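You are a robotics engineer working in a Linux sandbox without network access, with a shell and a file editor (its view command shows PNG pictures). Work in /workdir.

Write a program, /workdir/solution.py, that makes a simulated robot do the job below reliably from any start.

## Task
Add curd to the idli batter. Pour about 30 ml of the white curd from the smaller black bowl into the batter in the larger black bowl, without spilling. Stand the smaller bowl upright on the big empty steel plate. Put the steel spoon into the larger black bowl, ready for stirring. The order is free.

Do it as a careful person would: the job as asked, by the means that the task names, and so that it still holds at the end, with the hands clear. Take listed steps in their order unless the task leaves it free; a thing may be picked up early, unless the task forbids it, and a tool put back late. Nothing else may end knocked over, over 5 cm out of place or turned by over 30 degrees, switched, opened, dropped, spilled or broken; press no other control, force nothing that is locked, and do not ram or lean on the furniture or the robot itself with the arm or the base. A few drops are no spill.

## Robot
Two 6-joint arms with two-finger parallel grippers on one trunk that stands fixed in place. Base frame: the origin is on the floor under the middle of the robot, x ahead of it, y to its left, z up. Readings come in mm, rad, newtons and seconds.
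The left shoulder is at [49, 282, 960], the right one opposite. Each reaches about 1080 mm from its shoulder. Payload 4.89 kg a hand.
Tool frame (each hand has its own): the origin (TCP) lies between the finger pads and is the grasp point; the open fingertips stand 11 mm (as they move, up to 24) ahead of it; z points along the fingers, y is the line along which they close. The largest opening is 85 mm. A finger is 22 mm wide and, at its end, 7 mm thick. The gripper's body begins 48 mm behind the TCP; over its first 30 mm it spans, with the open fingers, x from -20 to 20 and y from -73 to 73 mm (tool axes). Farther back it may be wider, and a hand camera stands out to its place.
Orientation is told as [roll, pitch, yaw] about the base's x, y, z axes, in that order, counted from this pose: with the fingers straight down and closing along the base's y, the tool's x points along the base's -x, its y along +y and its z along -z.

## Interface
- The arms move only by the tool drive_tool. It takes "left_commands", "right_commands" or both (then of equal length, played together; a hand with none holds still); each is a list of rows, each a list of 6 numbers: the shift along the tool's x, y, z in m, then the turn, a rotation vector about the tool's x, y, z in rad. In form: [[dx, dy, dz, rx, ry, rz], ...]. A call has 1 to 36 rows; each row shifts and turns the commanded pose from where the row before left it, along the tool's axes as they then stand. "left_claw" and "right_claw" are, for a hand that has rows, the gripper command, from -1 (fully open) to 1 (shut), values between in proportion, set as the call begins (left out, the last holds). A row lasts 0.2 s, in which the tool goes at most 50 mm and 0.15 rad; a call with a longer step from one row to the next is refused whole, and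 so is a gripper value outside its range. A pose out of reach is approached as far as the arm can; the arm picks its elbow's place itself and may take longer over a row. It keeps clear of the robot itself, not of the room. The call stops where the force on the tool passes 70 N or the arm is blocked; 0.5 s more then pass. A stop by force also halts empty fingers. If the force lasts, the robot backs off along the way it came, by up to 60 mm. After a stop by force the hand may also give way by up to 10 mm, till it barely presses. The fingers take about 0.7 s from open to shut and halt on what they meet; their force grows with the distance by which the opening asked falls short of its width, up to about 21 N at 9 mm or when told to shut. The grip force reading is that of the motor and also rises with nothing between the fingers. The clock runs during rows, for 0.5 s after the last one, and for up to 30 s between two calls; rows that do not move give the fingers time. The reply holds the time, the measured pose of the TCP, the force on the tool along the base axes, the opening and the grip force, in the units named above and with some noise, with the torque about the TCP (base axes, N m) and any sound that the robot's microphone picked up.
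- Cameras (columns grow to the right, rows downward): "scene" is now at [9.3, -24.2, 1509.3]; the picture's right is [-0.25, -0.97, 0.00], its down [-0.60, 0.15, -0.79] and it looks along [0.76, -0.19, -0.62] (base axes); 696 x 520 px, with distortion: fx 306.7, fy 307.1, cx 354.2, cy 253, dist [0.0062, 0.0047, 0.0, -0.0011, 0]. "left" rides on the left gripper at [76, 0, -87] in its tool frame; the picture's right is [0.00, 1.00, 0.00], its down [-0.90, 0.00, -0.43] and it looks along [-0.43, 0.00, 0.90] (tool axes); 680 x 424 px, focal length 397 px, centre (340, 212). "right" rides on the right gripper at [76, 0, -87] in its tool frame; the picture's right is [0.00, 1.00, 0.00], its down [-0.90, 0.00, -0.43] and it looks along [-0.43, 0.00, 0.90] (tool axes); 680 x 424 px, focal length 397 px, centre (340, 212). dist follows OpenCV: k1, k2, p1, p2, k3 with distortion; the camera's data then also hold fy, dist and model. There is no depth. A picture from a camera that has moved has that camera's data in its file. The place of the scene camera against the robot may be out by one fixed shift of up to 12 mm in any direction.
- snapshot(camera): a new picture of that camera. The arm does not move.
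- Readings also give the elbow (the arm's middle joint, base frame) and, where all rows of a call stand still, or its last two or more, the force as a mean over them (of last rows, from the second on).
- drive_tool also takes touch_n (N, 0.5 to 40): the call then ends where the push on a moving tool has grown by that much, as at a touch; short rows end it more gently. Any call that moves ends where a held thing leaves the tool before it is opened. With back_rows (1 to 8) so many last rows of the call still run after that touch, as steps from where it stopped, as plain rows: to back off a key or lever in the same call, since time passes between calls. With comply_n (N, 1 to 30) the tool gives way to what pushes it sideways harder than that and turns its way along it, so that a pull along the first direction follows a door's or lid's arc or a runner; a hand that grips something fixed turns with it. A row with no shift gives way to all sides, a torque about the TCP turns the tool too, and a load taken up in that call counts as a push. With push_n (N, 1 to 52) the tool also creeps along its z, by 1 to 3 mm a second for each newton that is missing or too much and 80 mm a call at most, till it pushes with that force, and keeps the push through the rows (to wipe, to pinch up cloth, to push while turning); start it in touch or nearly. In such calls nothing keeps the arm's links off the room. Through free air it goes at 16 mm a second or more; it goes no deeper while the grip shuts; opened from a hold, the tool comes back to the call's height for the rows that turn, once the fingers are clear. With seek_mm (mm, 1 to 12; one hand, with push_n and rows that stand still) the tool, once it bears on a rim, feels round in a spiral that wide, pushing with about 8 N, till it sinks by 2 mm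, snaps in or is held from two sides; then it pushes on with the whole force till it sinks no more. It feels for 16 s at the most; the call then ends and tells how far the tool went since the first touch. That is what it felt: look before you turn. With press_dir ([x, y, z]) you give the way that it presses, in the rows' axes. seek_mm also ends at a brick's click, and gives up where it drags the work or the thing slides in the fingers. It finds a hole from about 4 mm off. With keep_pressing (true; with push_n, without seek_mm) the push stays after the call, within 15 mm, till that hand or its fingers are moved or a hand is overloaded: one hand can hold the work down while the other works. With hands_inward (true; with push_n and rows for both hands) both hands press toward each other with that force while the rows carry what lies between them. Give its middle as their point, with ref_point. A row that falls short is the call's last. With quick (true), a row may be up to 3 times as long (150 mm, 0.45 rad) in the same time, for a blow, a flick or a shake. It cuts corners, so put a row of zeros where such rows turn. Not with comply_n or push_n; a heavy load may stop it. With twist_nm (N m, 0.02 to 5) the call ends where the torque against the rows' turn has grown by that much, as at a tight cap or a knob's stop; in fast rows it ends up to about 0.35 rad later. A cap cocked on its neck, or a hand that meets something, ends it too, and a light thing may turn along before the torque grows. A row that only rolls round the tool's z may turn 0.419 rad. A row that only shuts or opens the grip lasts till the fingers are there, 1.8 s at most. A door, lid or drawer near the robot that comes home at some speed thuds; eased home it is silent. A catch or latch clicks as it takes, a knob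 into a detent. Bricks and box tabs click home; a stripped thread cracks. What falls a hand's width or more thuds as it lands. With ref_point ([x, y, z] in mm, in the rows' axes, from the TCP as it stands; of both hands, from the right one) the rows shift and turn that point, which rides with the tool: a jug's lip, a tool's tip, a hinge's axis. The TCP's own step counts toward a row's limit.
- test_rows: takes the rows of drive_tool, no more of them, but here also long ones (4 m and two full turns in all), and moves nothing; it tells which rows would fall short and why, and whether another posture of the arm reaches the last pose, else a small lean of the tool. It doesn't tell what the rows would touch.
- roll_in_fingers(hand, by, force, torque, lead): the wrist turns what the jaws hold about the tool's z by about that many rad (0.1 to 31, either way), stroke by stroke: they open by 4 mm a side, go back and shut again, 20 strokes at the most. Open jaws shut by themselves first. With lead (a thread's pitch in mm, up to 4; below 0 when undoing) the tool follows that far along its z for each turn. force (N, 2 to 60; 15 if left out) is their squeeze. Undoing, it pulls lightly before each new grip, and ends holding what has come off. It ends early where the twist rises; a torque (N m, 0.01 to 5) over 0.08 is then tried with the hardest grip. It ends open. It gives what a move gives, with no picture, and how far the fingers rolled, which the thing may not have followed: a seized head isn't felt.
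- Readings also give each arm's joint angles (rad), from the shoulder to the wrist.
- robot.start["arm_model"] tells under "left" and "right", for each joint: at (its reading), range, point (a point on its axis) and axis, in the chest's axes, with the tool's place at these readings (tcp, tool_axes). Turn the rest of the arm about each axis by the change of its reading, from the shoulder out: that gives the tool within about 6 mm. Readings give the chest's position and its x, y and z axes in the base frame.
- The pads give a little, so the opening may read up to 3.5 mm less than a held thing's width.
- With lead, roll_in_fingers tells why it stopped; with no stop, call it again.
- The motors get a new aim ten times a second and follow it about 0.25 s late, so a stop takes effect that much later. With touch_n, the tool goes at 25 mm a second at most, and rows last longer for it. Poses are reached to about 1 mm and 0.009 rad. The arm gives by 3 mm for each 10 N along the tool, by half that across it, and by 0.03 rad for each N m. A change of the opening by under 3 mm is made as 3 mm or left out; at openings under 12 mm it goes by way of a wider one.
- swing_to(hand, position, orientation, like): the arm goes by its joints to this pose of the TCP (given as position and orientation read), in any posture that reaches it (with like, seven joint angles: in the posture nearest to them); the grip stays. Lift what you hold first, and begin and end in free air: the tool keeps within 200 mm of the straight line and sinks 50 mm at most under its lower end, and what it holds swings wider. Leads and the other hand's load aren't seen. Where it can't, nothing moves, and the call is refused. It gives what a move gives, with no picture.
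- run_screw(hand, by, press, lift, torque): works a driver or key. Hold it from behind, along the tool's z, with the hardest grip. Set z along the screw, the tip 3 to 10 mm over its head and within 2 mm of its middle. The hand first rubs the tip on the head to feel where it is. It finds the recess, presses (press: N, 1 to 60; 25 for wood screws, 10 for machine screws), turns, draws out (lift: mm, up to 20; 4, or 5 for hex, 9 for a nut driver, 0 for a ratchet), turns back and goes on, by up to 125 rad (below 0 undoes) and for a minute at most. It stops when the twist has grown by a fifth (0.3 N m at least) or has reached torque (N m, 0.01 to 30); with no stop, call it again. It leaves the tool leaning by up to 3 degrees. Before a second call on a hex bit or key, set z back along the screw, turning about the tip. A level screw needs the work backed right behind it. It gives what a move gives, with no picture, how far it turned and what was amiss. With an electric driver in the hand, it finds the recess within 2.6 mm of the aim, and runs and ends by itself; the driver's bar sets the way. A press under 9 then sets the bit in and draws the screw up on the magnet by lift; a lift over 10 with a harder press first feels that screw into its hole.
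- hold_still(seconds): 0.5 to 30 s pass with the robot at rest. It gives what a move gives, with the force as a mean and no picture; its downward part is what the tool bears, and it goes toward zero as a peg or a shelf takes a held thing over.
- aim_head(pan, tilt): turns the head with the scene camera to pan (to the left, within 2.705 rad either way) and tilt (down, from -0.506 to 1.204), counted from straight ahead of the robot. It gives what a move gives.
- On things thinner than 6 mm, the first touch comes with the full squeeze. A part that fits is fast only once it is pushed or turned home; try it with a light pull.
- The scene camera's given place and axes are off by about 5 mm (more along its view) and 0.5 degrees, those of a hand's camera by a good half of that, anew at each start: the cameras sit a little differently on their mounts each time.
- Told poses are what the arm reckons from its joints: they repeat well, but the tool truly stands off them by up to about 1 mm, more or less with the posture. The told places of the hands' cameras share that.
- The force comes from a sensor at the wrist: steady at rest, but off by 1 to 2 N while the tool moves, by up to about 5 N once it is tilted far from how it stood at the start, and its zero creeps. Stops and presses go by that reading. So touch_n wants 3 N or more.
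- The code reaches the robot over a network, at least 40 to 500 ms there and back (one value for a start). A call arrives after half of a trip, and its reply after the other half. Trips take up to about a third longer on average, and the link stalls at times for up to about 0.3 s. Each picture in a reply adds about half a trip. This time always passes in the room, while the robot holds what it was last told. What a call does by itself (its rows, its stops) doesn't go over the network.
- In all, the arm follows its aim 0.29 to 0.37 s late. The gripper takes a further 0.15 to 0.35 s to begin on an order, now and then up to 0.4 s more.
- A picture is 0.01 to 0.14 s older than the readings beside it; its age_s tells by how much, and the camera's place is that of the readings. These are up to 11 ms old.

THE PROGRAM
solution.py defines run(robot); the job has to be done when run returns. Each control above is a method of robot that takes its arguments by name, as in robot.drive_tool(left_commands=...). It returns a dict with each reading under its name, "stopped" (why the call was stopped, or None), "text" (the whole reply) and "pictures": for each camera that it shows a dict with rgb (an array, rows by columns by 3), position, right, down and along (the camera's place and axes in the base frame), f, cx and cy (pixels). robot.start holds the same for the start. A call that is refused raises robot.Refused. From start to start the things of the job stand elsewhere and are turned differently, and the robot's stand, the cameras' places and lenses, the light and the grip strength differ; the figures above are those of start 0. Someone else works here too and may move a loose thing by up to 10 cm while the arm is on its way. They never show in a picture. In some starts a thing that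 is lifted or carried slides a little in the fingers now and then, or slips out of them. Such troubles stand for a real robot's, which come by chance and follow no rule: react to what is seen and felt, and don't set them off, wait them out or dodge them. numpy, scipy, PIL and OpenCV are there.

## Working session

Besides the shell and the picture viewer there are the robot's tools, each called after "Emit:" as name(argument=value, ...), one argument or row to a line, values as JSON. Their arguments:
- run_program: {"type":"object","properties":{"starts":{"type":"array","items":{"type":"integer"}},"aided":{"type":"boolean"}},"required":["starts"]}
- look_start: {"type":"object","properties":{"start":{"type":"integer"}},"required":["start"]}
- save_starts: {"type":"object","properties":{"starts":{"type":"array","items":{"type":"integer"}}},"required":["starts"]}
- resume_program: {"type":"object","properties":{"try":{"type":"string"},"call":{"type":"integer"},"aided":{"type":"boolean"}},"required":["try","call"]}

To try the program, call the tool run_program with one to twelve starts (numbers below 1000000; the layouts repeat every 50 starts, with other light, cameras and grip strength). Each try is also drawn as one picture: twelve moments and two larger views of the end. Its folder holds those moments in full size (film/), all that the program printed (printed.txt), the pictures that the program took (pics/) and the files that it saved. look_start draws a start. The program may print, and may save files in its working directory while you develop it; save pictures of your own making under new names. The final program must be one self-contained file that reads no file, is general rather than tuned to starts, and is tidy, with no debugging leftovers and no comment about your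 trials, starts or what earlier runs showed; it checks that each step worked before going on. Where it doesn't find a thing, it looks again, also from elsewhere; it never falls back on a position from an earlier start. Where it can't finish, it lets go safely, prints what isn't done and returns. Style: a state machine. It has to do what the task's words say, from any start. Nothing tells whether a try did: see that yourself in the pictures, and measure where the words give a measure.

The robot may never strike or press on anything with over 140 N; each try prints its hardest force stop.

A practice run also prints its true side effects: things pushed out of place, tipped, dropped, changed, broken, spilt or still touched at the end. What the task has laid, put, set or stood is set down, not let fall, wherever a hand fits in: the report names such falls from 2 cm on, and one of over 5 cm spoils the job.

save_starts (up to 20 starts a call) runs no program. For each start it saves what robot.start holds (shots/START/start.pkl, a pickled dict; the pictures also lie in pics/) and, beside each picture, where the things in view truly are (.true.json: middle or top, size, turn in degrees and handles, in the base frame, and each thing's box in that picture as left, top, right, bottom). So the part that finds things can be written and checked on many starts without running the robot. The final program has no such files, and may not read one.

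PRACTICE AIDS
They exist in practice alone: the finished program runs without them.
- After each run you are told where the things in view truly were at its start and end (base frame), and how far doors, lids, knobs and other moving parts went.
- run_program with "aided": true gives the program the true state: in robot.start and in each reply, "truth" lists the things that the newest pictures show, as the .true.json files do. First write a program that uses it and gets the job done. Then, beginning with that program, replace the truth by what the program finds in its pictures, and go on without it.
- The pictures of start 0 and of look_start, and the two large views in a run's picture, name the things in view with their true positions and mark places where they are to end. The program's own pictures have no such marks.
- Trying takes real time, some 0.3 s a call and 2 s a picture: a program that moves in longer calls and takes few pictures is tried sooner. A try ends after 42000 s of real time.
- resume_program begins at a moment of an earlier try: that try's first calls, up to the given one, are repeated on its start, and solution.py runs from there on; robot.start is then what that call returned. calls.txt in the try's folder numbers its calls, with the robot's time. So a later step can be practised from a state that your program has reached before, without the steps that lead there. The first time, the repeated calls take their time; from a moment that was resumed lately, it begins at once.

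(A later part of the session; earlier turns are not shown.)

```bash
cd /workdir && cat runs/010_start10/printed.txt | cut -c1-220 | head -150
```

```text
[0] park
[0] next_task
[0] find_batter
learn large black bowl [699.31 163.25 869.16] -> [699.31 163.26 869.24] [ 0.    0.01 -0.04] [-0. -0. -0.] yaw 0.23 level 33.04 110 113 0.93
learn large black bowl [693.42 163.71 869.11] -> [695.66 160.42 870.04] [-2.51 -1.51 -1.17] [ 2.83 -2.75  0.28] yaw 0.4 level 33.28 120 120 1.0
[11] find_curd
learn small black bowl [834.9  233.97 869.43] -> [834.7  233.94 869.97] [-2.52 -1.52 -1.19] [ 2.77 -2.69  0.32] yaw 3.91 level 28.98 111 102 0.96
learn small black bowl [835.63 232.87 869.93] -> [835.06 233.16 868.46] [-2.78 -2.37  0.27] [ 0.94 -3.52  1.29] yaw 3.99 level 28.94 115 120 0.98
[20] grip_bowl
pinches [(np.float64(2.52), 1, 1), (np.float64(0.51), 2, 1), (np.float64(2.19), 2, -1), (np.float64(2.97), 3, 1), (np.float64(3.28), 3, -1)]
learn small black bowl [834.67 233.12 867.94] -> [834.97 233.22 867.58] [-2.94 -2.42  0.94] [ 1.48 -3.17  0.67] yaw 4.0 level 29.06 32 53 0.67
held [  0.45 -24.48  67.25] [ 0.72  0.35 -0.6 ] depth 13.87 34 27 0.7 tilt 0.92
[37] aim
way -70.79 0.43
held [-5.000e-02 -2.446e+01  7.152e+01] [ 0.72  0.05 -0.39] depth 9.6 50 38 0.99 tilt 0.27
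batter [ 0.43 -0.58 -2.54] -0.06 level 33.27 53 48 0.84
[42] pour
held [ -0.15 -24.93  72.58] [ 1.02  0.41 -0.11] depth 8.41 38 0 0.81 tilt 27.43
batter [ 0.01 -0.01 -0.26] 0.6 level 34.27 31 28 0.69
[47.0] POUR tilt 28.0 amount 7.35 0.0
held [ -0.36 -25.46  73.54] [ 1.37  0.46 -0.09] depth 7.3 38 0 0.81 tilt 31.59
batter [-0.15  0.4   0.  ] 0.03 level 33.38 24 33 0.72
[51.5] POUR tilt 32.0 amount 0.74 -6.61
held [ -0.16 -25.27  73.17] [1.24 0.64 0.01] depth 7.72 36 0 0.77 tilt 35.86
batter [ 0.18  0.27 -0.2 ] -0.04 level 33.38 31 37 0.76
[56.0] POUR tilt 36.0 amount 0.72 -6.63
held [  0.24 -25.31  73.6 ] [1.38 1.26 0.01] depth 7.22 36 0 0.75 tilt 39.95
batter [-0.02  0.29 -0.09] -0.03 level 33.39 31 31 0.74
[60.5] POUR tilt 40.0 amount 0.84 -6.51
held [  0.24 -25.31  73.6 ] [1.38 1.26 0.01] depth 7.22 20 0 0.41 tilt 42.75
batter [ 0.45  1.06 -0.15] 1.33 level 33.18 32 25 0.71
[65.0] POUR tilt 44.0 amount -0.71 -8.07
held [  0.24 -25.31  73.6 ] [1.38 1.26 0.01] depth 7.22 17 0 0.35 tilt 47.72
batter [ 0.18  0.68 -0.23] 0.47 level 33.25 34 21 0.72
[69.4] POUR tilt 48.0 amount -0.2 -7.56
held [  0.24 -25.31  73.6 ] [1.38 1.26 0.01] depth 7.22 8 0 0.18 tilt 52.74
batter [0.38 0.82 0.01] 0.11 level 33.95 37 13 0.62
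[74.0] POUR tilt 52.0 amount 4.94 -2.42
held [  0.24 -25.31  73.6 ] [1.38 1.26 0.01] depth 7.22 9 0 0.19 tilt 55.07
batter [ 0.23  0.8  -0.18] -0.02 level 35.16 39 10 0.64
[86] gauge
held [  0.24 -25.31  73.6 ] [1.38 1.26 0.01] depth 7.22 9 0 0.2 tilt 2.36
batter [ 0.04  0.19 -0.13] -0.11 level 35.21 50 52 0.92
Poured 14.5 ml.
[88] pour
held [  0.24 -25.31  73.6 ] [1.38 1.26 0.01] depth 7.22 14 0 0.28 tilt 50.62
batter [ 0.4   1.   -0.12] 0.49 level 35.65 37 15 0.68
[94.2] POUR tilt 52.0 amount 17.82 14.52
held [  0.24 -25.31  73.6 ] [1.38 1.26 0.01] depth 7.22 12 0 0.24 tilt 52.38
batter [ 0.15  0.63 -0.13] 0.1 level 35.71 37 19 0.74
[98.7] POUR tilt 54.58 amount 18.26 14.96
held [  0.24 -25.31  73.6 ] [1.38 1.26 0.01] depth 7.22 14 0 0.29 tilt 58.49
batter [ 0.14  0.96 -0.05] 0.12 level 35.56 39 21 0.76
[103.3] POUR tilt 57.09 amount 17.14 13.84
held [  0.24 -25.31  73.6 ] [1.38 1.26 0.01] depth 7.22 14 0 0.27 tilt 56.75
batter [0.07 0.59 0.01] 0.07 level 35.52 41 28 0.88
[107.9] POUR tilt 59.78 amount 16.77 13.47
held [  0.24 -25.31  73.6 ] [1.38 1.26 0.01] depth 7.22 16 0 0.31 tilt 60.12
batter [0.15 0.94 0.07] 0.01 level 35.53 40 26 0.81
[112.5] POUR tilt 62.53 amount 16.88 13.58
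held [  0.24 -25.31  73.6 ] [1.38 1.26 0.01] depth 7.22 13 0 0.25 tilt 62.59
batter [0.09 0.69 0.15] 0.06 level 35.56 36 24 0.79
[116.9] POUR tilt 65.27 amount 17.12 13.82
held [  0.24 -25.31  73.6 ] [1.38 1.26 0.01] depth 7.22 15 0 0.28 tilt 65.8
batter [-0.05  0.99  0.01] -0.03 level 35.6 33 24 0.73
[121.5] POUR tilt 67.97 amount 17.43 14.13
held [  0.24 -25.31  73.6 ] [1.38 1.26 0.01] depth 7.22 17 0 0.33 tilt 69.28
batter [-0.03  0.71  0.02] -0.31 level 35.66 35 28 0.77
[125.9] POUR tilt 70.61 amount 17.9 14.6
held [  0.24 -25.31  73.6 ] [1.38 1.26 0.01] depth 7.22 11 0 0.22 tilt 70.75
batter [-0.02  1.02  0.34] -0.25 level 35.58 34 25 0.7
[130.4] POUR tilt 73.18 amount 17.26 13.96
held [  0.24 -25.31  73.6 ] [1.38 1.26 0.01] depth 7.22 14 0 0.27 tilt 74.12
batter [0.04 0.75 0.24] -0.24 level 35.69 34 25 0.72
[134.9] POUR tilt 75.85 amount 18.12 14.82
held [  0.24 -25.31  73.6 ] [1.38 1.26 0.01] depth 7.22 12 0 0.23 tilt 75.75
batter [-0.05  0.76  0.36] -1.03 level 35.66 34 30 0.74
[139.3] POUR tilt 78.38 amount 17.89 14.59
held [  0.24 -25.31  73.6 ] [1.38 1.26 0.01] depth 7.22 13 0 0.25 tilt 78.38
batter [-0.1   0.92  0.42] -0.55 level 35.69 32 26 0.67
[143.8] POUR tilt 80.95 amount 18.11 14.81
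held [  0.24 -25.31  73.6 ] [1.38 1.26 0.01] depth 7.22 11 0 0.24 tilt 83.24
batter [0.09 0.4  0.26] -2.7 level 35.85 34 33 0.75
[148.1] POUR tilt 83.48 amount 19.36 16.06
held [  0.24 -25.31  73.6 ] [1.38 1.26 0.01] depth 7.22 15 0 0.31 tilt 86.94
batter [0.31 0.63 0.53] -2.03 level 35.82 26 32 0.65
[152.4] POUR tilt 85.0 amount 19.13 15.83
held [  0.24 -25.31  73.6 ] [1.38 1.26 0.01] depth 7.22 15 0 0.31 tilt 86.83
batter [0.25 0.54 0.64] -1.54 level 35.77 26 32 0.67
[156.2] POUR tilt 85.0 amount 18.74 15.44
held [  0.24 -25.31  73.6 ] [1.38 1.26 0.01] depth 7.22 18 0 0.37 tilt 86.5
batter [0.05 0.54 0.2 ] -2.01 level 35.81 28 33 0.69
[160.1] POUR tilt 85.0 amount 19.01 15.71
held [  0.24 -25.31  73.6 ] [1.38 1.26 0.01] depth 7.22 14 0 0.29 tilt 86.72
batter [0.12 0.4  0.1 ] -2.26 level 35.78 25 35 0.67
[163.9] POUR tilt 85.0 amount 18.78 15.48
held [  0.24 -25.31  73.6 ] [1.38 1.26 0.01] depth 7.22 19 0 0.4 tilt 87.02
batter [0.06 0.5  0.38] -2.17 level 35.85 29 33 0.7
[167.9] POUR tilt 85.0 amount 19.3 16.0
held [  0.24 -25.31  73.6 ] [1.38 1.26 0.01] depth 7.22 17 0 0.35 tilt 86.24
batter [0.   0.54 0.28] -2.13 level 35.85 28 32 0.68
[171.8] POUR tilt 85.0 amount 19.33 16.03
held [  0.24 -25.31  73.6 ] [1.38 1.26 0.01] depth 7.22 14 0 0.29 tilt 86.02
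batter [0.01 0.46 0.06] -2.17 level 35.81 27 33 0.67
[175.7] POUR tilt 85.0 amount 19.04 15.74
held [  0.24 -25.31  73.6 ] [1.38 1.26 0.01] depth 7.22 19 0 0.4 tilt 86.17
batter [-0.01  0.61  0.26] -2.0 level 35.81 28 32 0.67
[179.6] POUR tilt 85.0 amount 19.0 15.7
held [  0.24 -25.31  73.6 ] [1.38 1.26 0.01] depth 7.22 15 0 0.32 tilt 85.83
batter [0.12 0.67 0.27] -2.5 level 35.85 28 35 0.71
[183.5] POUR tilt 85.0 amount 19.31 16.01
held [  0.24 -25.31  73.6 ] [1.38 1.26 0.01] depth 7.22 16 0 0.34 tilt 85.98
batter [0.07 0.37 0.26] -2.24 level 35.83 28 32 0.68
[187.3] POUR tilt 85.0 amount 19.16 15.86
held [  0.24 -25.31  73.6 ] [1.38 1.26 0.01] depth 7.22 18 0 0.38 tilt 85.92
batter [0.1  0.39 0.28] -1.9 level 35.84 28 34 0.69
[191.3] POUR tilt 85.0 amount 19.28 15.98
held [  0.24 -25.31  73.6 ] [1.38 1.26 0.01] depth 7.22 19 0 0.4 tilt 85.51
batter [-0.13  0.57  0.41] -2.11 level 35.83 29 33 0.69
[195.1] POUR tilt 85.0 amount 19.2 15.9
held [  0.24 -25.31  73.6 ] [1.38 1.26 0.01] depth 7.22 16 0 0.33 tilt 85.92
batter [-0.02  0.48  0.06] -2.69 level 35.82 25 36 0.69
[199.0] POUR tilt 85.0 amount 19.12 15.82
held [  0.24 -25.31  73.6 ] [1.38 1.26 0.01] depth 7.22 19 0 0.4 tilt 85.72
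batter [-0.09  0.35  0.32] -2.22 level 35.8 28 32 0.67
[203.0] POUR tilt 85.0 amount 18.93 15.63
held [  0.24 -25.31  73.6 ] [1.38 1.26 0.01] depth 7.22 18 0 0.38 tilt 85.64
batter [-0.06  0.4   0.49] -2.1 level 35.78 23 32 0.62
[206.9] POUR tilt 85.0 amount 18.83 15.53
held [  0.24 -25.31  73.6 ] [1.38 1.26 0.01] depth 7.22 18 0 0.38 tilt 85.45
batter [0.1  0.36 0.32] -2.08 level 35.79 27 35 0.7
[210.8] POUR tilt 85.0 amount 18.9 15.6
held [  0.24 -25.31  73.6 ] [1.38 1.26 0.01] depth 7.22 13 0 0.29 tilt 86.12
batter [-0.03  0.52  0.32] -2.04 level 35.81 27 32 0.67
[214.7] POUR tilt 85.0 amount 19.01 15.71
held [  0.24 -25.31  73.6 ] [1.38 1.26 0.01] depth 7.22 14 0 0.32 tilt 85.54
batter [-0.03  0.66  0.08] -2.41 level 35.81 26 33 0.66
[218.5] POUR tilt 85.0 amount 19.01 15.71
held [  0.24 -25.31  73.6 ] [1.38 1.26 0.01] depth 7.22 14 0 0.31 tilt 85.82
batter [-0.31  0.4   0.28] -2.46 level 35.85 28 32 0.67
[222.5] POUR tilt 85.0 amount 19.37 16.07
held [  0.24 -25.31  73.6 ] [1.38 1.26 0.01] depth 7.22 12 0 0.27 tilt 86.05
batter [0.   0.74 0.15] -2.52 level 35.87 23 35 0.65
[226.4] POUR tilt 85.0 amount 19.51 16.21
held [  0.24 -25.31  73.6 ] [1.38 1.26 0.01] depth 7.22 10 0 0.22 tilt 85.56
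batter [0.1  0.49 0.32] -1.65 level 35.79 27 33 0.67
[230.2] POUR tilt 85.0 amount 18.87 15.57
held [  0.24 -25.31  73.6 ] [1.38 1.26 0.01] depth 7.22 15 0 0.31 tilt 86.24
batter [0.17 0.47 0.07] -2.34 level 35.83 27 34 0.69
[234.1] POUR tilt 85.0 amount 19.16 15.86
```

```bash
cd /workdir && cat dev/p1_vision.py
```

```text
"""Add curd to the idli batter.

The left hand does the job and its camera does all the seeing; the right hand is parked.
The small bowl is pinched by its wall and tilted step by step over the large one, while the
rise of the batter's level gauges what has been poured. The small bowl is then stood on the
steel plate, and the spoon is laid into the batter with its handle on the rim.

Lengths are in mm and angles in rad, in the base frame unless said otherwise.
"""
import itertools
from collections import Counter
from dataclasses import dataclass, replace

import cv2
import numpy as np
from scipy import ndimage
from scipy.spatial.transform import Rotation

UP = np.array([0.0, 0.0, 1.0])
FINGERS_DOWN = np.diag([-1.0, 1.0, -1.0])
DEG = np.pi / 180

TIP = 24.0                      # the nearly shut fingertips stand so far ahead of the TCP
WALL = 2.6                      # thickness of a bowl's wall
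SQUARENESS = 2.8                # exponent of the bowls' superelliptic plan
AREA_FACTOR = 3.476             # area of that plan over its half width squared
EDGE_BIAS = 0.35                # px by which blur moves an edge toward its dark side
PLATE_RADIUS, PLATE_HEIGHT = 123.0, 23.0
SPOON_OUTLINE = np.array([(-66, 3), (-59, 5), (-35, 5.1), (-10, 4.4), (12, 3.7), (30, 6),
                          (34, 9.8), (40, 12.5), (48, 13.5), (56, 12), (62, 8.5), (66, 2)])
SPOON_HEIGHT = 4.0
BOARD_GUESS = 870.0             # rough height of the board; the camera measures it

AMOUNT = 30.0                   # ml of curd to pour
FIRST_TILT, STEEPEST = 28 * DEG, 85 * DEG
POUR_GAP = 14.0                 # between the small bowl's underside and the large bowl's rim
GAUGE_LIFT = 25.0
WALL_GAP, HANDLE_GAP = 26.0, 24.0   # openings of the fingers for the bowl's wall and the spoon's handle
LEAST_DEPTH = 5.0               # of the fingertips on the bowl's wall
BACK_OFF = 45.0
SPOON_PINCH = -41.0             # place of the grip along the spoon
SPOON_PAST_MIDDLE, SPOON_TIP_HEIGHT = 14.0, 10.0
CARRY, CLEAR_HAND, CLEAR_WRIST = 80.0, 120.0, 205.0     # heights over the board
MOST_VISITS = 6

PARKING = (340.0, -480.0, 1250.0)
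FAR_BOARD, NEAR_BOARD, PLATE_SIDE = (800, 190), (610, 150), (620, -170)
WHOLE_BOARD = [(600, 100), (780, 200), (620, -200), (800, -50), (560, 280), (880, 250), (500, -50)]

POUR = "pouring about 30 ml of curd into the batter"
STAND = "standing the small bowl on the steel plate"
LAY = "putting the spoon into the large bowl"


def log(*words):
    print(*(np.round(w, 2) if isinstance(w, (float, np.ndarray, np.floating)) else w for w in words))


# ---------------------------------------------------------------- geometry

def turn(vector):
    """The rotation matrix of a rotation vector."""
    return cv2.Rodrigues(np.asarray(vector, float))[0]


def turn_vector(matrix):
    return Rotation.from_matrix(matrix).as_rotvec()


def heading(angle):
    return np.array([np.cos(angle), np.sin(angle), 0.0])


def bearing(vector):
    return np.arctan2(vector[1], vector[0])


def wrap(angle, period=2 * np.pi):
    return (angle + period / 2) % period - period / 2


def apart(a, b):
    """Horizontal distance between two points."""
    return float(np.hypot(a[0] - b[0], a[1] - b[1]))


@dataclass(frozen=True)
class Pose:
    p: np.ndarray
    R: np.ndarray

    def __call__(self, points):
        return np.asarray(points) @ self.R.T + self.p

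    def __matmul__(self, other):
        return Pose(self(other.p), self.R @ other.R)

    def inverse(self):
        return Pose(-self.R.T @ self.p, self.R.T)

    def shifted(self, shift):
        return Pose(self.p + shift, self.R)

    def toward(self, other, part):
        """The pose that lies this part of the way to the other."""
        return Pose(self.p + part * (other.p - self.p),
                    turn(part * turn_vector(other.R @ self.R.T)) @ self.R)


def upright(point, yaw):
    return Pose(np.asarray(point, float), turn(UP * yaw))


def hand_hull(opening):
    """Corner points of the two fingers with their links, in the tool frame."""
    half = opening / 2
    tip = TIP - 13 * (opening / 85) ** 2
    side = [(11, half, tip), (11, half + 7, tip), (12, half + 15, tip - 18),
            (14, half + 27, tip - 42), (20, 0.25 * half + 62, -48), (20, half, -48)]
    return [np.array([(sx * x, sy * y, z) for x, y, z in side for sx in (-1, 1)]) for sy in (-1, 1)]


# ---------------------------------------------------------------- pictures

class View:
    """One picture of the hand camera, with its pose and the parts that the hand hides."""

    def __init__(self, picture, camera, tool, opening):
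        self.camera, self.tool = camera, tool
        self.f = picture["f"]
        self.centre = np.array([picture["cx"], picture["cy"]]) - 0.5
        self.rgb = np.asarray(picture["rgb"], np.float32) / 255
        self.grey = self.rgb.mean(2)
        self.light = self.grey ** 1.6
        self.free = np.zeros(self.grey.shape, np.uint8)
        self.free[3:-3, 3:-3] = 1
        for finger in hand_hull(opening):
            self.hide(tool(finger), 5)

    def project(self, points):
        local = (np.asarray(points) - self.camera.p) @ self.camera.R
        return self.centre + self.f * local[..., :2] / np.maximum(local[..., 2:], 1.0)

    def on_plane(self, pixels, height):
        flat = (np.asarray(pixels, float) - self.centre) / self.f
        rays = np.concatenate([flat, np.ones_like(flat[..., :1])], -1) @ self.camera.R.T
        return self.camera.p + rays * (height - self.camera.p[2]) / np.minimum(rays[..., 2:], -1e-3)

    def hide(self, points, margin):
        hull = cv2.convexHull(self.project(points).clip(-9000, 9000).round().astype(np.int32))
        cv2.fillConvexPoly(self.free, hull, 0)
        cv2.polylines(self.free, [hull], True, 0, 2 * margin)

    def sample(self, image, pixels, order=1):
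        return ndimage.map_coordinates(image, [pixels[..., 1], pixels[..., 0]], order=order)

    def sees(self, pixels):
        return self.sample(self.free, pixels, 0) > 0

    def from_above(self, image, centre, reach, step):
        """The image redrawn on the level plane through centre: rows run along y, columns along x."""
        ticks = np.arange(-reach, reach + step / 2, step)
        x, y = np.meshgrid(ticks, ticks)
        points = centre + np.stack([x, y, np.zeros_like(x)], -1)
        pixels = self.project(points).astype(np.float32)
        shrink = step * self.f / np.linalg.norm(centre - self.camera.p)
        smooth = cv2.GaussianBlur(image, (0, 0), max(0.5, 0.45 * shrink))
        return cv2.remap(smooth, pixels, None, cv2.INTER_LINEAR), self.sees(pixels), points


def sum_along(maps, points, normals, step):
    """For each place of the maps, the mean edge evidence along an outline laid around it."""
    reach = int(np.abs(points).max() / step) + 2
    size = maps[0].shape
    padded = [cv2.copyMakeBorder(one, reach, reach, reach, reach, cv2.BORDER_CONSTANT) for one in maps]
    total = np.zeros(size, np.float32)
    layers = np.round(normals / np.pi * len(maps)).astype(int) % len(maps)
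    for (column, row), layer in zip(np.round(points / step).astype(int) + reach, layers):
        total += padded[layer][row:row + size[0], column:column + size[1]]
    return total / len(points)


# ---------------------------------------------------------------- bowls

ROUND = np.linspace(0, 2 * np.pi, 120, endpoint=False)
CIRCLE = np.stack([np.cos(ROUND), np.sin(ROUND)], 1)
PLAN = np.pad(CIRCLE / np.linalg.norm(CIRCLE, SQUARENESS, axis=1, keepdims=True), ((0, 0), (0, 1)))
ALONG_PLAN = np.roll(PLAN, -1, 0) - np.roll(PLAN, 1, 0)


def plan_radius(points):
    return (abs(points[..., 0]) ** SQUARENESS + abs(points[..., 1]) ** SQUARENESS) ** (1 / SQUARENESS)


@dataclass(frozen=True)
class Shape:
    """A rounded square bowl with a conical wall. Its frame lies in the middle of its foot."""
    name: str
    rim: float          # half width of the rim's centre line
    rim_height: float
    slope: float        # half width that the wall gains with each mm of height
    foot: float         # half width of the foot

    def inside(self, height):
        return self.rim - WALL / 2 * np.hypot(1, self.slope) + self.slope * (height - self.rim_height)

    def body(self):
        """Points on the outside."""
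        knee = 0.28 * self.rim_height
        rings = [(self.rim + WALL / 2, self.rim_height + WALL / 2),
                 (self.inside(knee) + WALL, knee), (self.foot, 0.0)]
        return np.concatenate([PLAN[::5] * half + UP * height for half, height in rings])

    def millilitres(self, low, high):
        a, b = self.inside(low), self.inside(high)
        return AREA_FACTOR * (a * a + a * b + b * b) / 3 * (high - low) / 1000


SMALL = Shape("small black bowl", 43.7, 42.75, 0.41, 22.0)
LARGE = Shape("large black bowl", 54.7, 49.7, 0.447, 28.0)


@dataclass(frozen=True)
class Bowl:
    shape: Shape
    pose: Pose
    level: float = None     # height of a level content over the foot; None if it lies uneven
    rim_found: int = 0      # outline points that the picture confirmed
    level_found: int = 0
    match: float = 0.0      # their share of those in sight

    @property
    def yaw(self):
        return bearing(self.pose.R[:, 0])


def bowl_edges(view, bowl):
    """The edges that a bowl should show, in three runs: the rim's outside, the rim's inside where
    it hides the content, and the content's shore. Gives their pixels, their normals (from dark
    to bright) and which of them are in sight."""
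    shape = bowl.shape
    eye = bowl.pose.inverse()(view.camera.p)
    level = bowl.level if bowl.level is not None else shape.rim_height - 12
    line = PLAN * shape.rim + UP * shape.rim_height
    shore = PLAN * shape.inside(level) + UP * level
    aside = np.cross(line - eye, ALONG_PLAN)
    aside *= WALL / 2 / np.linalg.norm(aside, axis=1, keepdims=True)

    def seen_at(points, height):
        return plan_radius(eye + (points - eye) * ((height - eye[2]) / (points[:, 2:] - eye[2])))

    under = PLAN * (shape.rim - 11 * shape.slope) + UP * (shape.rim_height - 10)
    in_sight = np.concatenate([seen_at(under, shape.rim_height) < shape.rim - 1.0,
                               seen_at(line - aside, level) < shape.inside(level) - 2.0,
                               seen_at(shore, shape.rim_height) < shape.rim - 3.0])
    if bowl.level is None:
        in_sight[2 * len(PLAN):] = False
    points = np.concatenate([line + aside, line - aside, shore])
    pixels = view.project(bowl.pose(points))
    tangents = view.project(bowl.pose(points + np.tile(ALONG_PLAN, (3, 1)))) - pixels
    normals = np.stack([-tangents[:, 1], tangents[:, 0]], 1)
    normals /= np.linalg.norm(normals, axis=1, keepdims=True)
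    normals[len(PLAN):] *= -1
    return pixels - EDGE_BIAS * normals, normals, in_sight


def nearest_edges(view, pixels, normals, reach):
    """Along each normal, the steepest rise of brightness within reach px. Gives how far off it
    lies, whether it is a clear one, and whether that stretch of the picture is free."""
    steps = np.arange(-reach - 2, reach + 2.01, 0.25)
    path = pixels[:, None] + normals[:, None] * steps[:, None]
    profile = view.sample(view.light, path)
    rise = 4 * ndimage.gaussian_filter1d(profile, 3, axis=1, order=1)
    best = rise[:, 8:-8].argmax(1) + 8
    rows = np.arange(len(best))
    before, peak, after = (rise[rows, best + k] for k in (-1, 0, 1))
    offset = steps[best] + 0.125 * ((before - after) / np.minimum(before - 2 * peak + after, -1e-9)).clip(-1, 1)
    dark, bright = profile[rows, best - 8], profile[rows, best + 8]
    clear = (peak >= before) & (peak >= after) & (peak > 0.02) & (bright > 1.8 * dark)
    return offset, clear, view.sees(path[:, ::4]).all(1)


def fit_bowl(view, vary, spread, reaches):
    """Fits the bowl vary(x) to the picture's edges, from x = 0; spread tells how far each x may be off."""
    spread = np.asarray(spread, float)
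    x = np.zeros(len(spread))
    for reach in reaches:
        pixels, normals, in_sight = bowl_edges(view, vary(x))
        offset, clear, free = nearest_edges(view, pixels, normals, reach)
        use = in_sight & clear & free
        slopes = np.stack([((bowl_edges(view, vary(x + 0.01 * step))[0] - pixels) * normals).sum(1)[use] / 0.01
                           for step in np.diag(spread)], 1)
        change = np.zeros(len(x))
        for scale in (reach, reach / 3, reach / 6, reach / 6):
            weight = 1 / (1 + ((offset[use] - slopes @ change) / scale) ** 2) / max(scale, 1.0) ** 2
            change = np.linalg.solve(slopes.T * weight @ slopes + np.eye(len(x)),
                                     slopes.T * weight @ offset[use] - x / spread)
        x += change * spread
    bowl = vary(x)
    pixels, normals, in_sight = bowl_edges(view, bowl)
    offset, clear, free = nearest_edges(view, pixels, normals, 2)
    found = (in_sight & clear & free & (abs(offset) < 1.0)).reshape(3, -1)
    return replace(bowl, rim_found=int(found[:2].sum()), level_found=int(found[2].sum()),
                   match=found.sum() / max((in_sight & free).sum(), 1))


def edge_score(view, bowl):
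    """How well the picture's dark-to-bright edges agree, roughly, with a bowl's."""
    pixels, normals, in_sight = bowl_edges(view, bowl)
    width = 2.5 * view.f / np.linalg.norm(bowl.pose.p - view.camera.p)
    dark, bright = (view.sample(view.grey, pixels + side * width * normals) for side in (-1, 1))
    return ((bright - dark) / (bright + dark + 0.1)).clip(-0.4, 0.4)[in_sight & view.sees(pixels)].sum()


def fit_standing_bowl(view, guess, reaches=(6, 4, 2, 2), height_spread=6.0):
    def vary(x):
        level = None if guess.level is None else guess.level + x[4]
        return Bowl(guess.shape, upright(guess.pose.p + x[:3], guess.yaw + x[3]), level)
    return fit_bowl(view, vary, (8, 8, height_spread, 0.2, 5), reaches)


def ringed_patches(view, shape, around, reach):
    """The likeliest places for a bowl: where a bright patch lies in a dark ring of its size."""
    step = 3.0
    grey, free, points = view.from_above(view.grey, around + UP * (shape.rim_height - 5), reach + 70, step)
    darkest = cv2.erode(grey, np.ones((5, 5), np.uint8))
    in_sight = sum_along([free.astype(np.float32)], shape.rim * CIRCLE, ROUND, step)
    ring = sum_along([darkest * free], shape.rim * CIRCLE, ROUND, step) / np.maximum(in_sight, 0.01)
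    width = (int(0.8 * shape.rim / step),) * 2
    patch = cv2.blur(grey * free, width) / np.maximum(cv2.blur(free.astype(np.float32), width), 0.5)
    score = (patch - ring) / (patch + ring + 0.2) * (in_sight > 0.4)
    score[np.linalg.norm(points[..., :2] - around[:2], axis=-1) > reach] = 0
    peaks = np.argwhere((score == ndimage.maximum_filter(score, 11)) & (score > 0.2))
    return [points[tuple(peak)][:2] for peak in sorted(peaks, key=lambda peak: -score[tuple(peak)])[:4]]


def find_bowl(view, shape, around, reach, even=True):
    """The best match for a bowl of this shape standing within reach of a point, or None."""
    found = []
    level = shape.rim_height - 15 if even else None
    for middle in ringed_patches(view, shape, around, reach):
        guess = Bowl(shape, upright([*middle, around[2]], 0.0), level)
        for ticks, yaws in (((-10, -5, 0, 5, 10), (0, 0.39, 0.79, 1.18)), ((-2.5, 0, 2.5), (-0.15, 0, 0.15))):
            guess = max((replace(guess, pose=upright(guess.pose.p + (dx, dy, 0), guess.yaw + yaw))
                         for dx, dy, yaw in itertools.product(ticks, ticks, yaws)),
                        key=lambda bowl: edge_score(view, bowl))
        scale = view.f / np.linalg.norm(guess.pose.p - view.camera.p)
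        bowl = fit_standing_bowl(view, guess, (max(3, round(5 * scale)), max(3, round(3 * scale)), 2, 2))
        if stands_out(bowl) and abs(bowl.pose.p[2] - around[2]) < 20:
            found.append(bowl)
    return max(found, key=lambda bowl: bowl.rim_found + bowl.level_found, default=None)


def stands_out(bowl):
    if bowl.level is None:
        return bowl.rim_found >= 45 and bowl.match > 0.45
    return (bowl.rim_found >= 28 and bowl.level_found >= 35 and bowl.match > 0.6
            and 10 < bowl.level < bowl.shape.rim_height - 2)


# ---------------------------------------------------------------- plate and spoon

def edge_maps(image, free, directions, full):
    """For each direction, how clearly (0 to 1) an edge runs across it at each place of a colour image."""
    logged = np.log(image + 0.08)
    gx, gy = (cv2.Sobel(logged, cv2.CV_32F, *order, scale=0.125) for order in ((1, 0), (0, 1)))
    xx, xy, yy = ((a * b).mean(2) for a, b in ((gx, gx), (gx, gy), (gy, gy)))
    strength = np.sqrt(xx + yy)
    angle = 0.5 * np.arctan2(2 * xy, xx - yy)
    clear = (strength / full).clip(0, 1) * cv2.erode(free.astype(np.uint8), np.ones((3, 3), np.uint8))
    return [(clear * np.cos(angle - direction) ** 8).astype(np.float32) for direction in directions], clear


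DIRECTIONS = np.arange(12) * np.pi / 12


def find_plate(view, around, reach):
    """The middle of the big steel plate's foot within reach of a point on the board, or None."""
    step = 2.0
    image, free, points = view.from_above(view.rgb, around + UP * PLATE_HEIGHT, reach + PLATE_RADIUS + 9, step)
    maps, _ = edge_maps(image, free, DIRECTIONS, 0.04)
    maps = [cv2.dilate(one, np.ones((2, 2), np.uint8)) for one in maps]
    in_sight = sum_along([free.astype(np.float32)], PLATE_RADIUS * CIRCLE, ROUND, step)
    along = np.max([sum_along(maps, (PLATE_RADIUS + more) * CIRCLE, ROUND, step) for more in (-2, 0, 2)], 0)
    across = sum_along(maps, PLATE_RADIUS * CIRCLE, ROUND + np.pi / 2, step)
    coloured = ((image.max(2) - image.min(2)) > 0.4 * image.max(2) + 0.05) & free
    filled = cv2.blur(coloured.astype(np.float32), (int(PLATE_RADIUS * 1.3 / step),) * 2)
    score = (along - across) / np.maximum(in_sight, 0.45) - filled
    score[np.linalg.norm(points[..., :2] - around[:2], axis=-1) > reach] = 0
    best = np.unravel_index(score.argmax(), score.shape)
    log("plate", score[best])
    return points[best] - UP * PLATE_HEIGHT if score[best] > 0.72 else None


def spoon_outline(grow=0.0):
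    """Points along the spoon's outline (x toward its head) and the directions of their normals."""
    corners = np.concatenate([SPOON_OUTLINE, SPOON_OUTLINE[::-1] * [1, -1], SPOON_OUTLINE[:1]])
    lengths = np.linalg.norm(np.diff(corners, axis=0), axis=1) * np.where(corners[1:, 0] + corners[:-1, 0] > 60, 2, 1)
    marks = np.concatenate([[0], lengths.cumsum()])
    at = np.linspace(0, marks[-1], 80, endpoint=False)
    points = np.stack([np.interp(at, marks, corners[:, k]) for k in (0, 1)], 1)
    tangents = np.roll(points, -1, 0) - np.roll(points, 1, 0)
    normals = np.arctan2(tangents[:, 0], -tangents[:, 1])
    return points + grow * np.stack([np.cos(normals), np.sin(normals)], 1), normals


def match_spoon(view, around, reach, step, yaws):
    image, free, points = view.from_above(view.rgb, around + UP * SPOON_HEIGHT, reach + 80, step)
    maps, clear = edge_maps(image, free, DIRECTIONS, 0.035 * step ** 0.5)
    if step > 1:
        maps = [cv2.dilate(one, np.ones((2, 2), np.uint8)) for one in maps]
    grey = image.mean(2)
    bare = np.percentile(view.grey, 80)
    busy = np.where(free, np.maximum(clear, grey < 0.4 * bare), 0.5).astype(np.float32)
    outside = np.linalg.norm(points[..., :2] - around[:2], axis=-1) > reach
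    outline, normals = spoon_outline()
    margin = spoon_outline(11.0)[0][::2]
    best = (-1.0, None)
    for yaw in yaws:
        spin = turn(UP * yaw)[:2, :2].T
        score = (sum_along(maps, outline @ spin, normals + yaw, step)
                 - 0.6 * sum_along([busy], margin @ spin, normals[::2], step))
        score[outside] = -1
        place = np.unravel_index(score.argmax(), score.shape)
        if score[place] > best[0]:
            best = (score[place], upright(points[place] - UP * SPOON_HEIGHT, yaw))
    return best


def find_spoon(view, around, reach):
    """The pose of the steel spoon (x toward its head) lying within reach of a point, or None."""
    _, rough = match_spoon(view, around, reach, 2.0, np.arange(0, 360, 4) * DEG)
    score, spoon = match_spoon(view, rough.p, 6, 0.8, bearing(rough.R[:, 0]) + np.arange(-4, 4.1, 0.5) * DEG)
    log("spoon", score)
    return spoon if score > 0.45 else None
```

```bash
cd /workdir && cat dev/p2_arm.py
```

```text
# ---------------------------------------------------------------- the arm

class Trouble(Exception):
    """A step went wrong in a way that the state machine may get over."""


class Arm:
    """One arm: its kinematics, its moves and its last readings."""

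    def __init__(self, robot, side):
        self.robot, self.side = robot, side
        model = robot.start["arm_model"][side]
        chest = Pose(np.array(robot.start["chest position"]), np.array(robot.start["chest axes"]).T)
        self.real = np.linalg.norm(model["axis"], axis=1) > 0.5
        axes = np.array(model["axis"])[self.real] @ chest.R.T
        self.axes = axes / np.linalg.norm(axes, axis=1, keepdims=True)
        self.points = chest(np.array(model["point"])[self.real])
        self.rest = np.array(model["at"])[self.real]
        self.limits = np.array(model["range"])[self.real]
        self.rest_tool = chest @ Pose(np.array(model["tcp"]), np.array(model["tool_axes"]).T)
        self.lowest_wrist = -np.inf
        self.read(robot.start)

    def read(self, reply):
        def own(name):
            return np.array(reply[f"{self.side}_{name}"], float)
        self.tool = Pose(own("position"), Rotation.from_euler("xyz", own("orientation")).as_matrix() @ FINGERS_DOWN)
        self.joints = own("joint angles")[self.real]
        self.opening = float(own("gripper_width"))
        self.force = own("contact_force")
        self.time = reply["t"]

    def forward(self, joints):
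        """The tool's pose, and a point and the axis of each joint."""
        link = Pose(np.zeros(3), np.eye(3))
        points, axes = [], []
        for axis, point, angle in zip(self.axes, self.points, joints - self.rest):
            points.append(link(point))
            axes.append(link.R @ axis)
            spin = turn(axis * angle)
            link = link @ Pose(point - spin @ point, spin)
        return link @ self.rest_tool, np.array(points), np.array(axes)

    def solve(self, pose, joints):
        """Joint angles for a pose, found from the given ones, and the wrist's height; or None."""
        for _ in range(25):
            tool, points, axes = self.forward(joints)
            error = np.concatenate([(pose.p - tool.p) / 300, cv2.Rodrigues(pose.R @ tool.R.T)[0].ravel()])
            if np.abs(error).max() < 2e-3:
                return joints, points[3:5, 2].min()
            jacobian = np.vstack([np.cross(axes, tool.p - points).T / 300, axes.T])
            change = jacobian.T @ np.linalg.solve(jacobian @ jacobian.T + 1e-3 * np.eye(6), error)
            joints = joints + change * min(1.0, 0.5 / max(np.abs(change).max(), 1e-9))
        return None

    def strain(self, poses, joints=None):
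        """How near a run of poses comes to the arm's limits, from 0 (easy) to inf (beyond them).
        It starts from the given joints or, without any, as suits the first pose."""
        worst = 0.0
        for pose in poses:
            found = self.solve(pose, self.rest if joints is None else joints)
            if found is None:
                return np.inf
            if joints is None:
                found[0][5] = wrap(found[0][5])
            joints, wrist = found
            spare = np.minimum(joints - self.limits[:, 0], self.limits[:, 1] - joints)
            spare = min(spare.min() - 0.12, abs(np.sin(joints[4])) - 0.3, (wrist - self.lowest_wrist) / 80)
            if spare < 0:
                return np.inf
            worst = max(worst, 1 - spare / 0.45)
        return worst

    def drive(self, rows, **options):
        """Plays rows; returns why they were stopped, or None."""
        for first in range(0, len(rows), 36):
            reply = self.robot.drive_tool(**{f"{self.side}_commands": rows[first:first + 36]}, **options)
            self.read(reply)
            if reply["stopped"]:
                log("stopped:", reply["stopped"])
                return reply["stopped"]
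        return None

    def rows(self, legs, step, angle, ease=True):
        """Rows along the legs, each a list of poses; the tool slows down at the end of each leg."""
        rows, here = [], self.tool
        for leg in legs:
            poses = [here, *leg]
            marks = np.cumsum([0] + [max(np.linalg.norm(b.p - a.p) / step,
                                         np.linalg.norm(turn_vector(b.R @ a.R.T)) / angle, 1e-6)
                                     for a, b in zip(poses, poses[1:])])
            count = int(np.ceil(marks[-1])) + (2 if ease and marks[-1] > 0.4 else 0)
            speeds = np.minimum(np.minimum(np.arange(1, count + 1), np.arange(count, 0, -1)), 3 if ease else 1)
            for mark in speeds.cumsum() / speeds.sum() * marks[-1]:
                k = min(np.searchsorted(marks, mark), len(poses) - 1)
                there = poses[k - 1].toward(poses[k], (mark - marks[k - 1]) / (marks[k] - marks[k - 1]))
                change = here.inverse() @ there
                rows.append([*(change.p / 1000).tolist(), *turn_vector(change.R).tolist()])
                here = there
        return rows

    def move(self, *legs, step=40.0, angle=0.12, opening=None):
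        """Goes through free air along the legs and checks that it got there."""
        options = {} if opening is None else {f"{self.side}_claw": 1 - opening / 42.5}
        stopped = self.drive(self.rows(legs, step, angle), **options)
        miss = self.tool.inverse() @ legs[-1][-1]
        if stopped or np.linalg.norm(miss.p) > 6 or np.linalg.norm(turn_vector(miss.R)) > 0.05:
            raise Trouble(f"the {self.side} hand did not get where it should ({stopped or 'it fell short'})")

    def feel(self, goal, step, force=4.0):
        """Goes slowly toward a pose; returns whether a touch ended the move."""
        return self.drive(self.rows([[goal]], step, 0.05, ease=False), touch_n=force) is not None

    def grip(self, opening):
        self.drive([[0.0] * 6], **{f"{self.side}_claw": 1 - opening / 42.5})

    def wait(self, seconds):
        self.read(self.robot.hold_still(seconds=seconds))

    def route(self, goal, height, load=None):
        """Legs that take the tool (or its load, given in the tool frame) up to a height, across and
        down to the goal, turning about the vertical the way that the wrist allows; or None."""
        load = load or Pose(np.zeros(3), np.eye(3))
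        start, end = self.tool @ load, goal @ load
        first, last = (pose.shifted(UP * max(0.0, height - pose.p[2])) for pose in (start, end))
        *_, z, w = Rotation.from_matrix(last.R @ first.R.T).as_quat()
        short = wrap(2 * np.arctan2(z, w))
        for spin, lead in itertools.product((short, short - np.copysign(2 * np.pi, short)), (1.0, 0.4, 2.5)):
            unspun = Pose(last.p, turn(-UP * spin) @ last.R)
            across = [Pose(first.toward(last, part ** (1 / lead)).p,
                           turn(UP * spin * part) @ first.toward(unspun, part).R)
                      for part in np.linspace(0, 1, 8 + int(4 * abs(spin)))[1:]]
            legs = [[pose @ load.inverse() for pose in leg] for leg in ([first], across, [end])]
            if self.strain(itertools.chain(*legs[1:]), self.joints) < np.inf:
                return legs
        return None

    def travel(self, goal, height, load=None, **options):
        legs = self.route(goal, height, load)
        if legs is None:
            raise Trouble("no way leads to the next pose")
        self.move(*legs, **options)


# ---------------------------------------------------------------- the hand camera

def told_camera(picture):
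    axes = np.stack([picture["right"], picture["down"], picture["along"]], 1)
    return Pose(np.array(picture["position"], float), Rotation.from_matrix(axes).as_matrix())


class Eye:
    """The hand camera. From the bowls that it sees from several sides it learns how it truly
    sits on its mount and how high the board is."""

    def __init__(self, robot, arm):
        self.robot, self.arm = robot, arm
        self.mount = arm.tool.inverse() @ told_camera(robot.start["pictures"][arm.side])
        self.error = Pose(np.zeros(3), np.eye(3))
        self.board = BOARD_GUESS
        self.stands, self.sightings = [], []

    def look(self):
        picture = self.robot.snapshot(camera=self.arm.side)["pictures"][self.arm.side]
        told = told_camera(picture)
        return View(picture, told @ self.error, told @ self.mount.inverse(), self.arm.opening)

    def look_at(self, target, distance, yaw):
        """Looks at a point, as steeply as the arm can and with the hand near this yaw; or gives None."""
        for pitch, aside in itertools.product((0.35, 0.15, -0.05, -0.25), (0.0, 0.5, -0.5, 1.0, -1.0)):
            R = turn(UP * (yaw + aside)) @ turn([0, pitch, 0]) @ FINGERS_DOWN
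            pose = Pose(target - R @ self.mount([0, 0, distance]), R)
            if self.arm.strain([pose]) < 0.7:
                legs = self.arm.route(pose, self.board + CLEAR_HAND)
                if legs:
                    self.arm.move(*legs, opening=85)
                    return self.look()
        return None

    def learn(self, view, bowl):
        """Takes in a sighting of a bowl that stands on the board; returns it with its place bettered."""
        stand = next((k for k, place in enumerate(self.stands) if apart(place, bowl.pose.p) < 12), len(self.stands))
        if stand == len(self.stands):
            self.stands.append(bowl.pose.p)
        self.sightings.append((stand, view.tool @ self.mount, view.camera.inverse()(bowl.pose.p)))
        count = 7 + 2 * len(self.stands)    # the mount's shift and turn, the board's height, the stands
        rows = [np.eye(7, count) / np.array([2.5, 2.5, 3.5, 0.005, 0.005, 0.005, 15.0])[:, None]]
        wanted = [rows[0][:, 6] * BOARD_GUESS]
        for k, told, local in self.sightings:
            row = np.zeros((3, count))
            row[:, :3], row[:, 3:6] = told.R, told.R @ np.cross(np.eye(3), local).T
            row[0, 7 + 2 * k] = row[1, 8 + 2 * k] = row[2, 6] = -1
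            distance = np.linalg.norm(local)
            ray = told.R @ local / distance
            along = np.outer(ray, ray)
            weight = (np.eye(3) - along) / 0.5 + along / (0.5 + (distance / 230) ** 2)
            rows.append(weight @ row)
            wanted.append(-weight @ told(local))
        x = np.linalg.lstsq(np.vstack(rows), np.concatenate(wanted), rcond=None)[0]
        self.error, self.board = Pose(x[:3], turn(x[3:6])), x[6]
        self.stands = [np.array([*place, self.board]) for place in x[7:].reshape(-1, 2)]
        log("learn", bowl.shape.name, bowl.pose.p, "->", self.stands[stand], x[:3], x[3:6] * 1000, "yaw", bowl.yaw / DEG,
            "level", bowl.level, bowl.rim_found, bowl.level_found, bowl.match)
        return replace(bowl, pose=upright(self.stands[stand], bowl.yaw))
```

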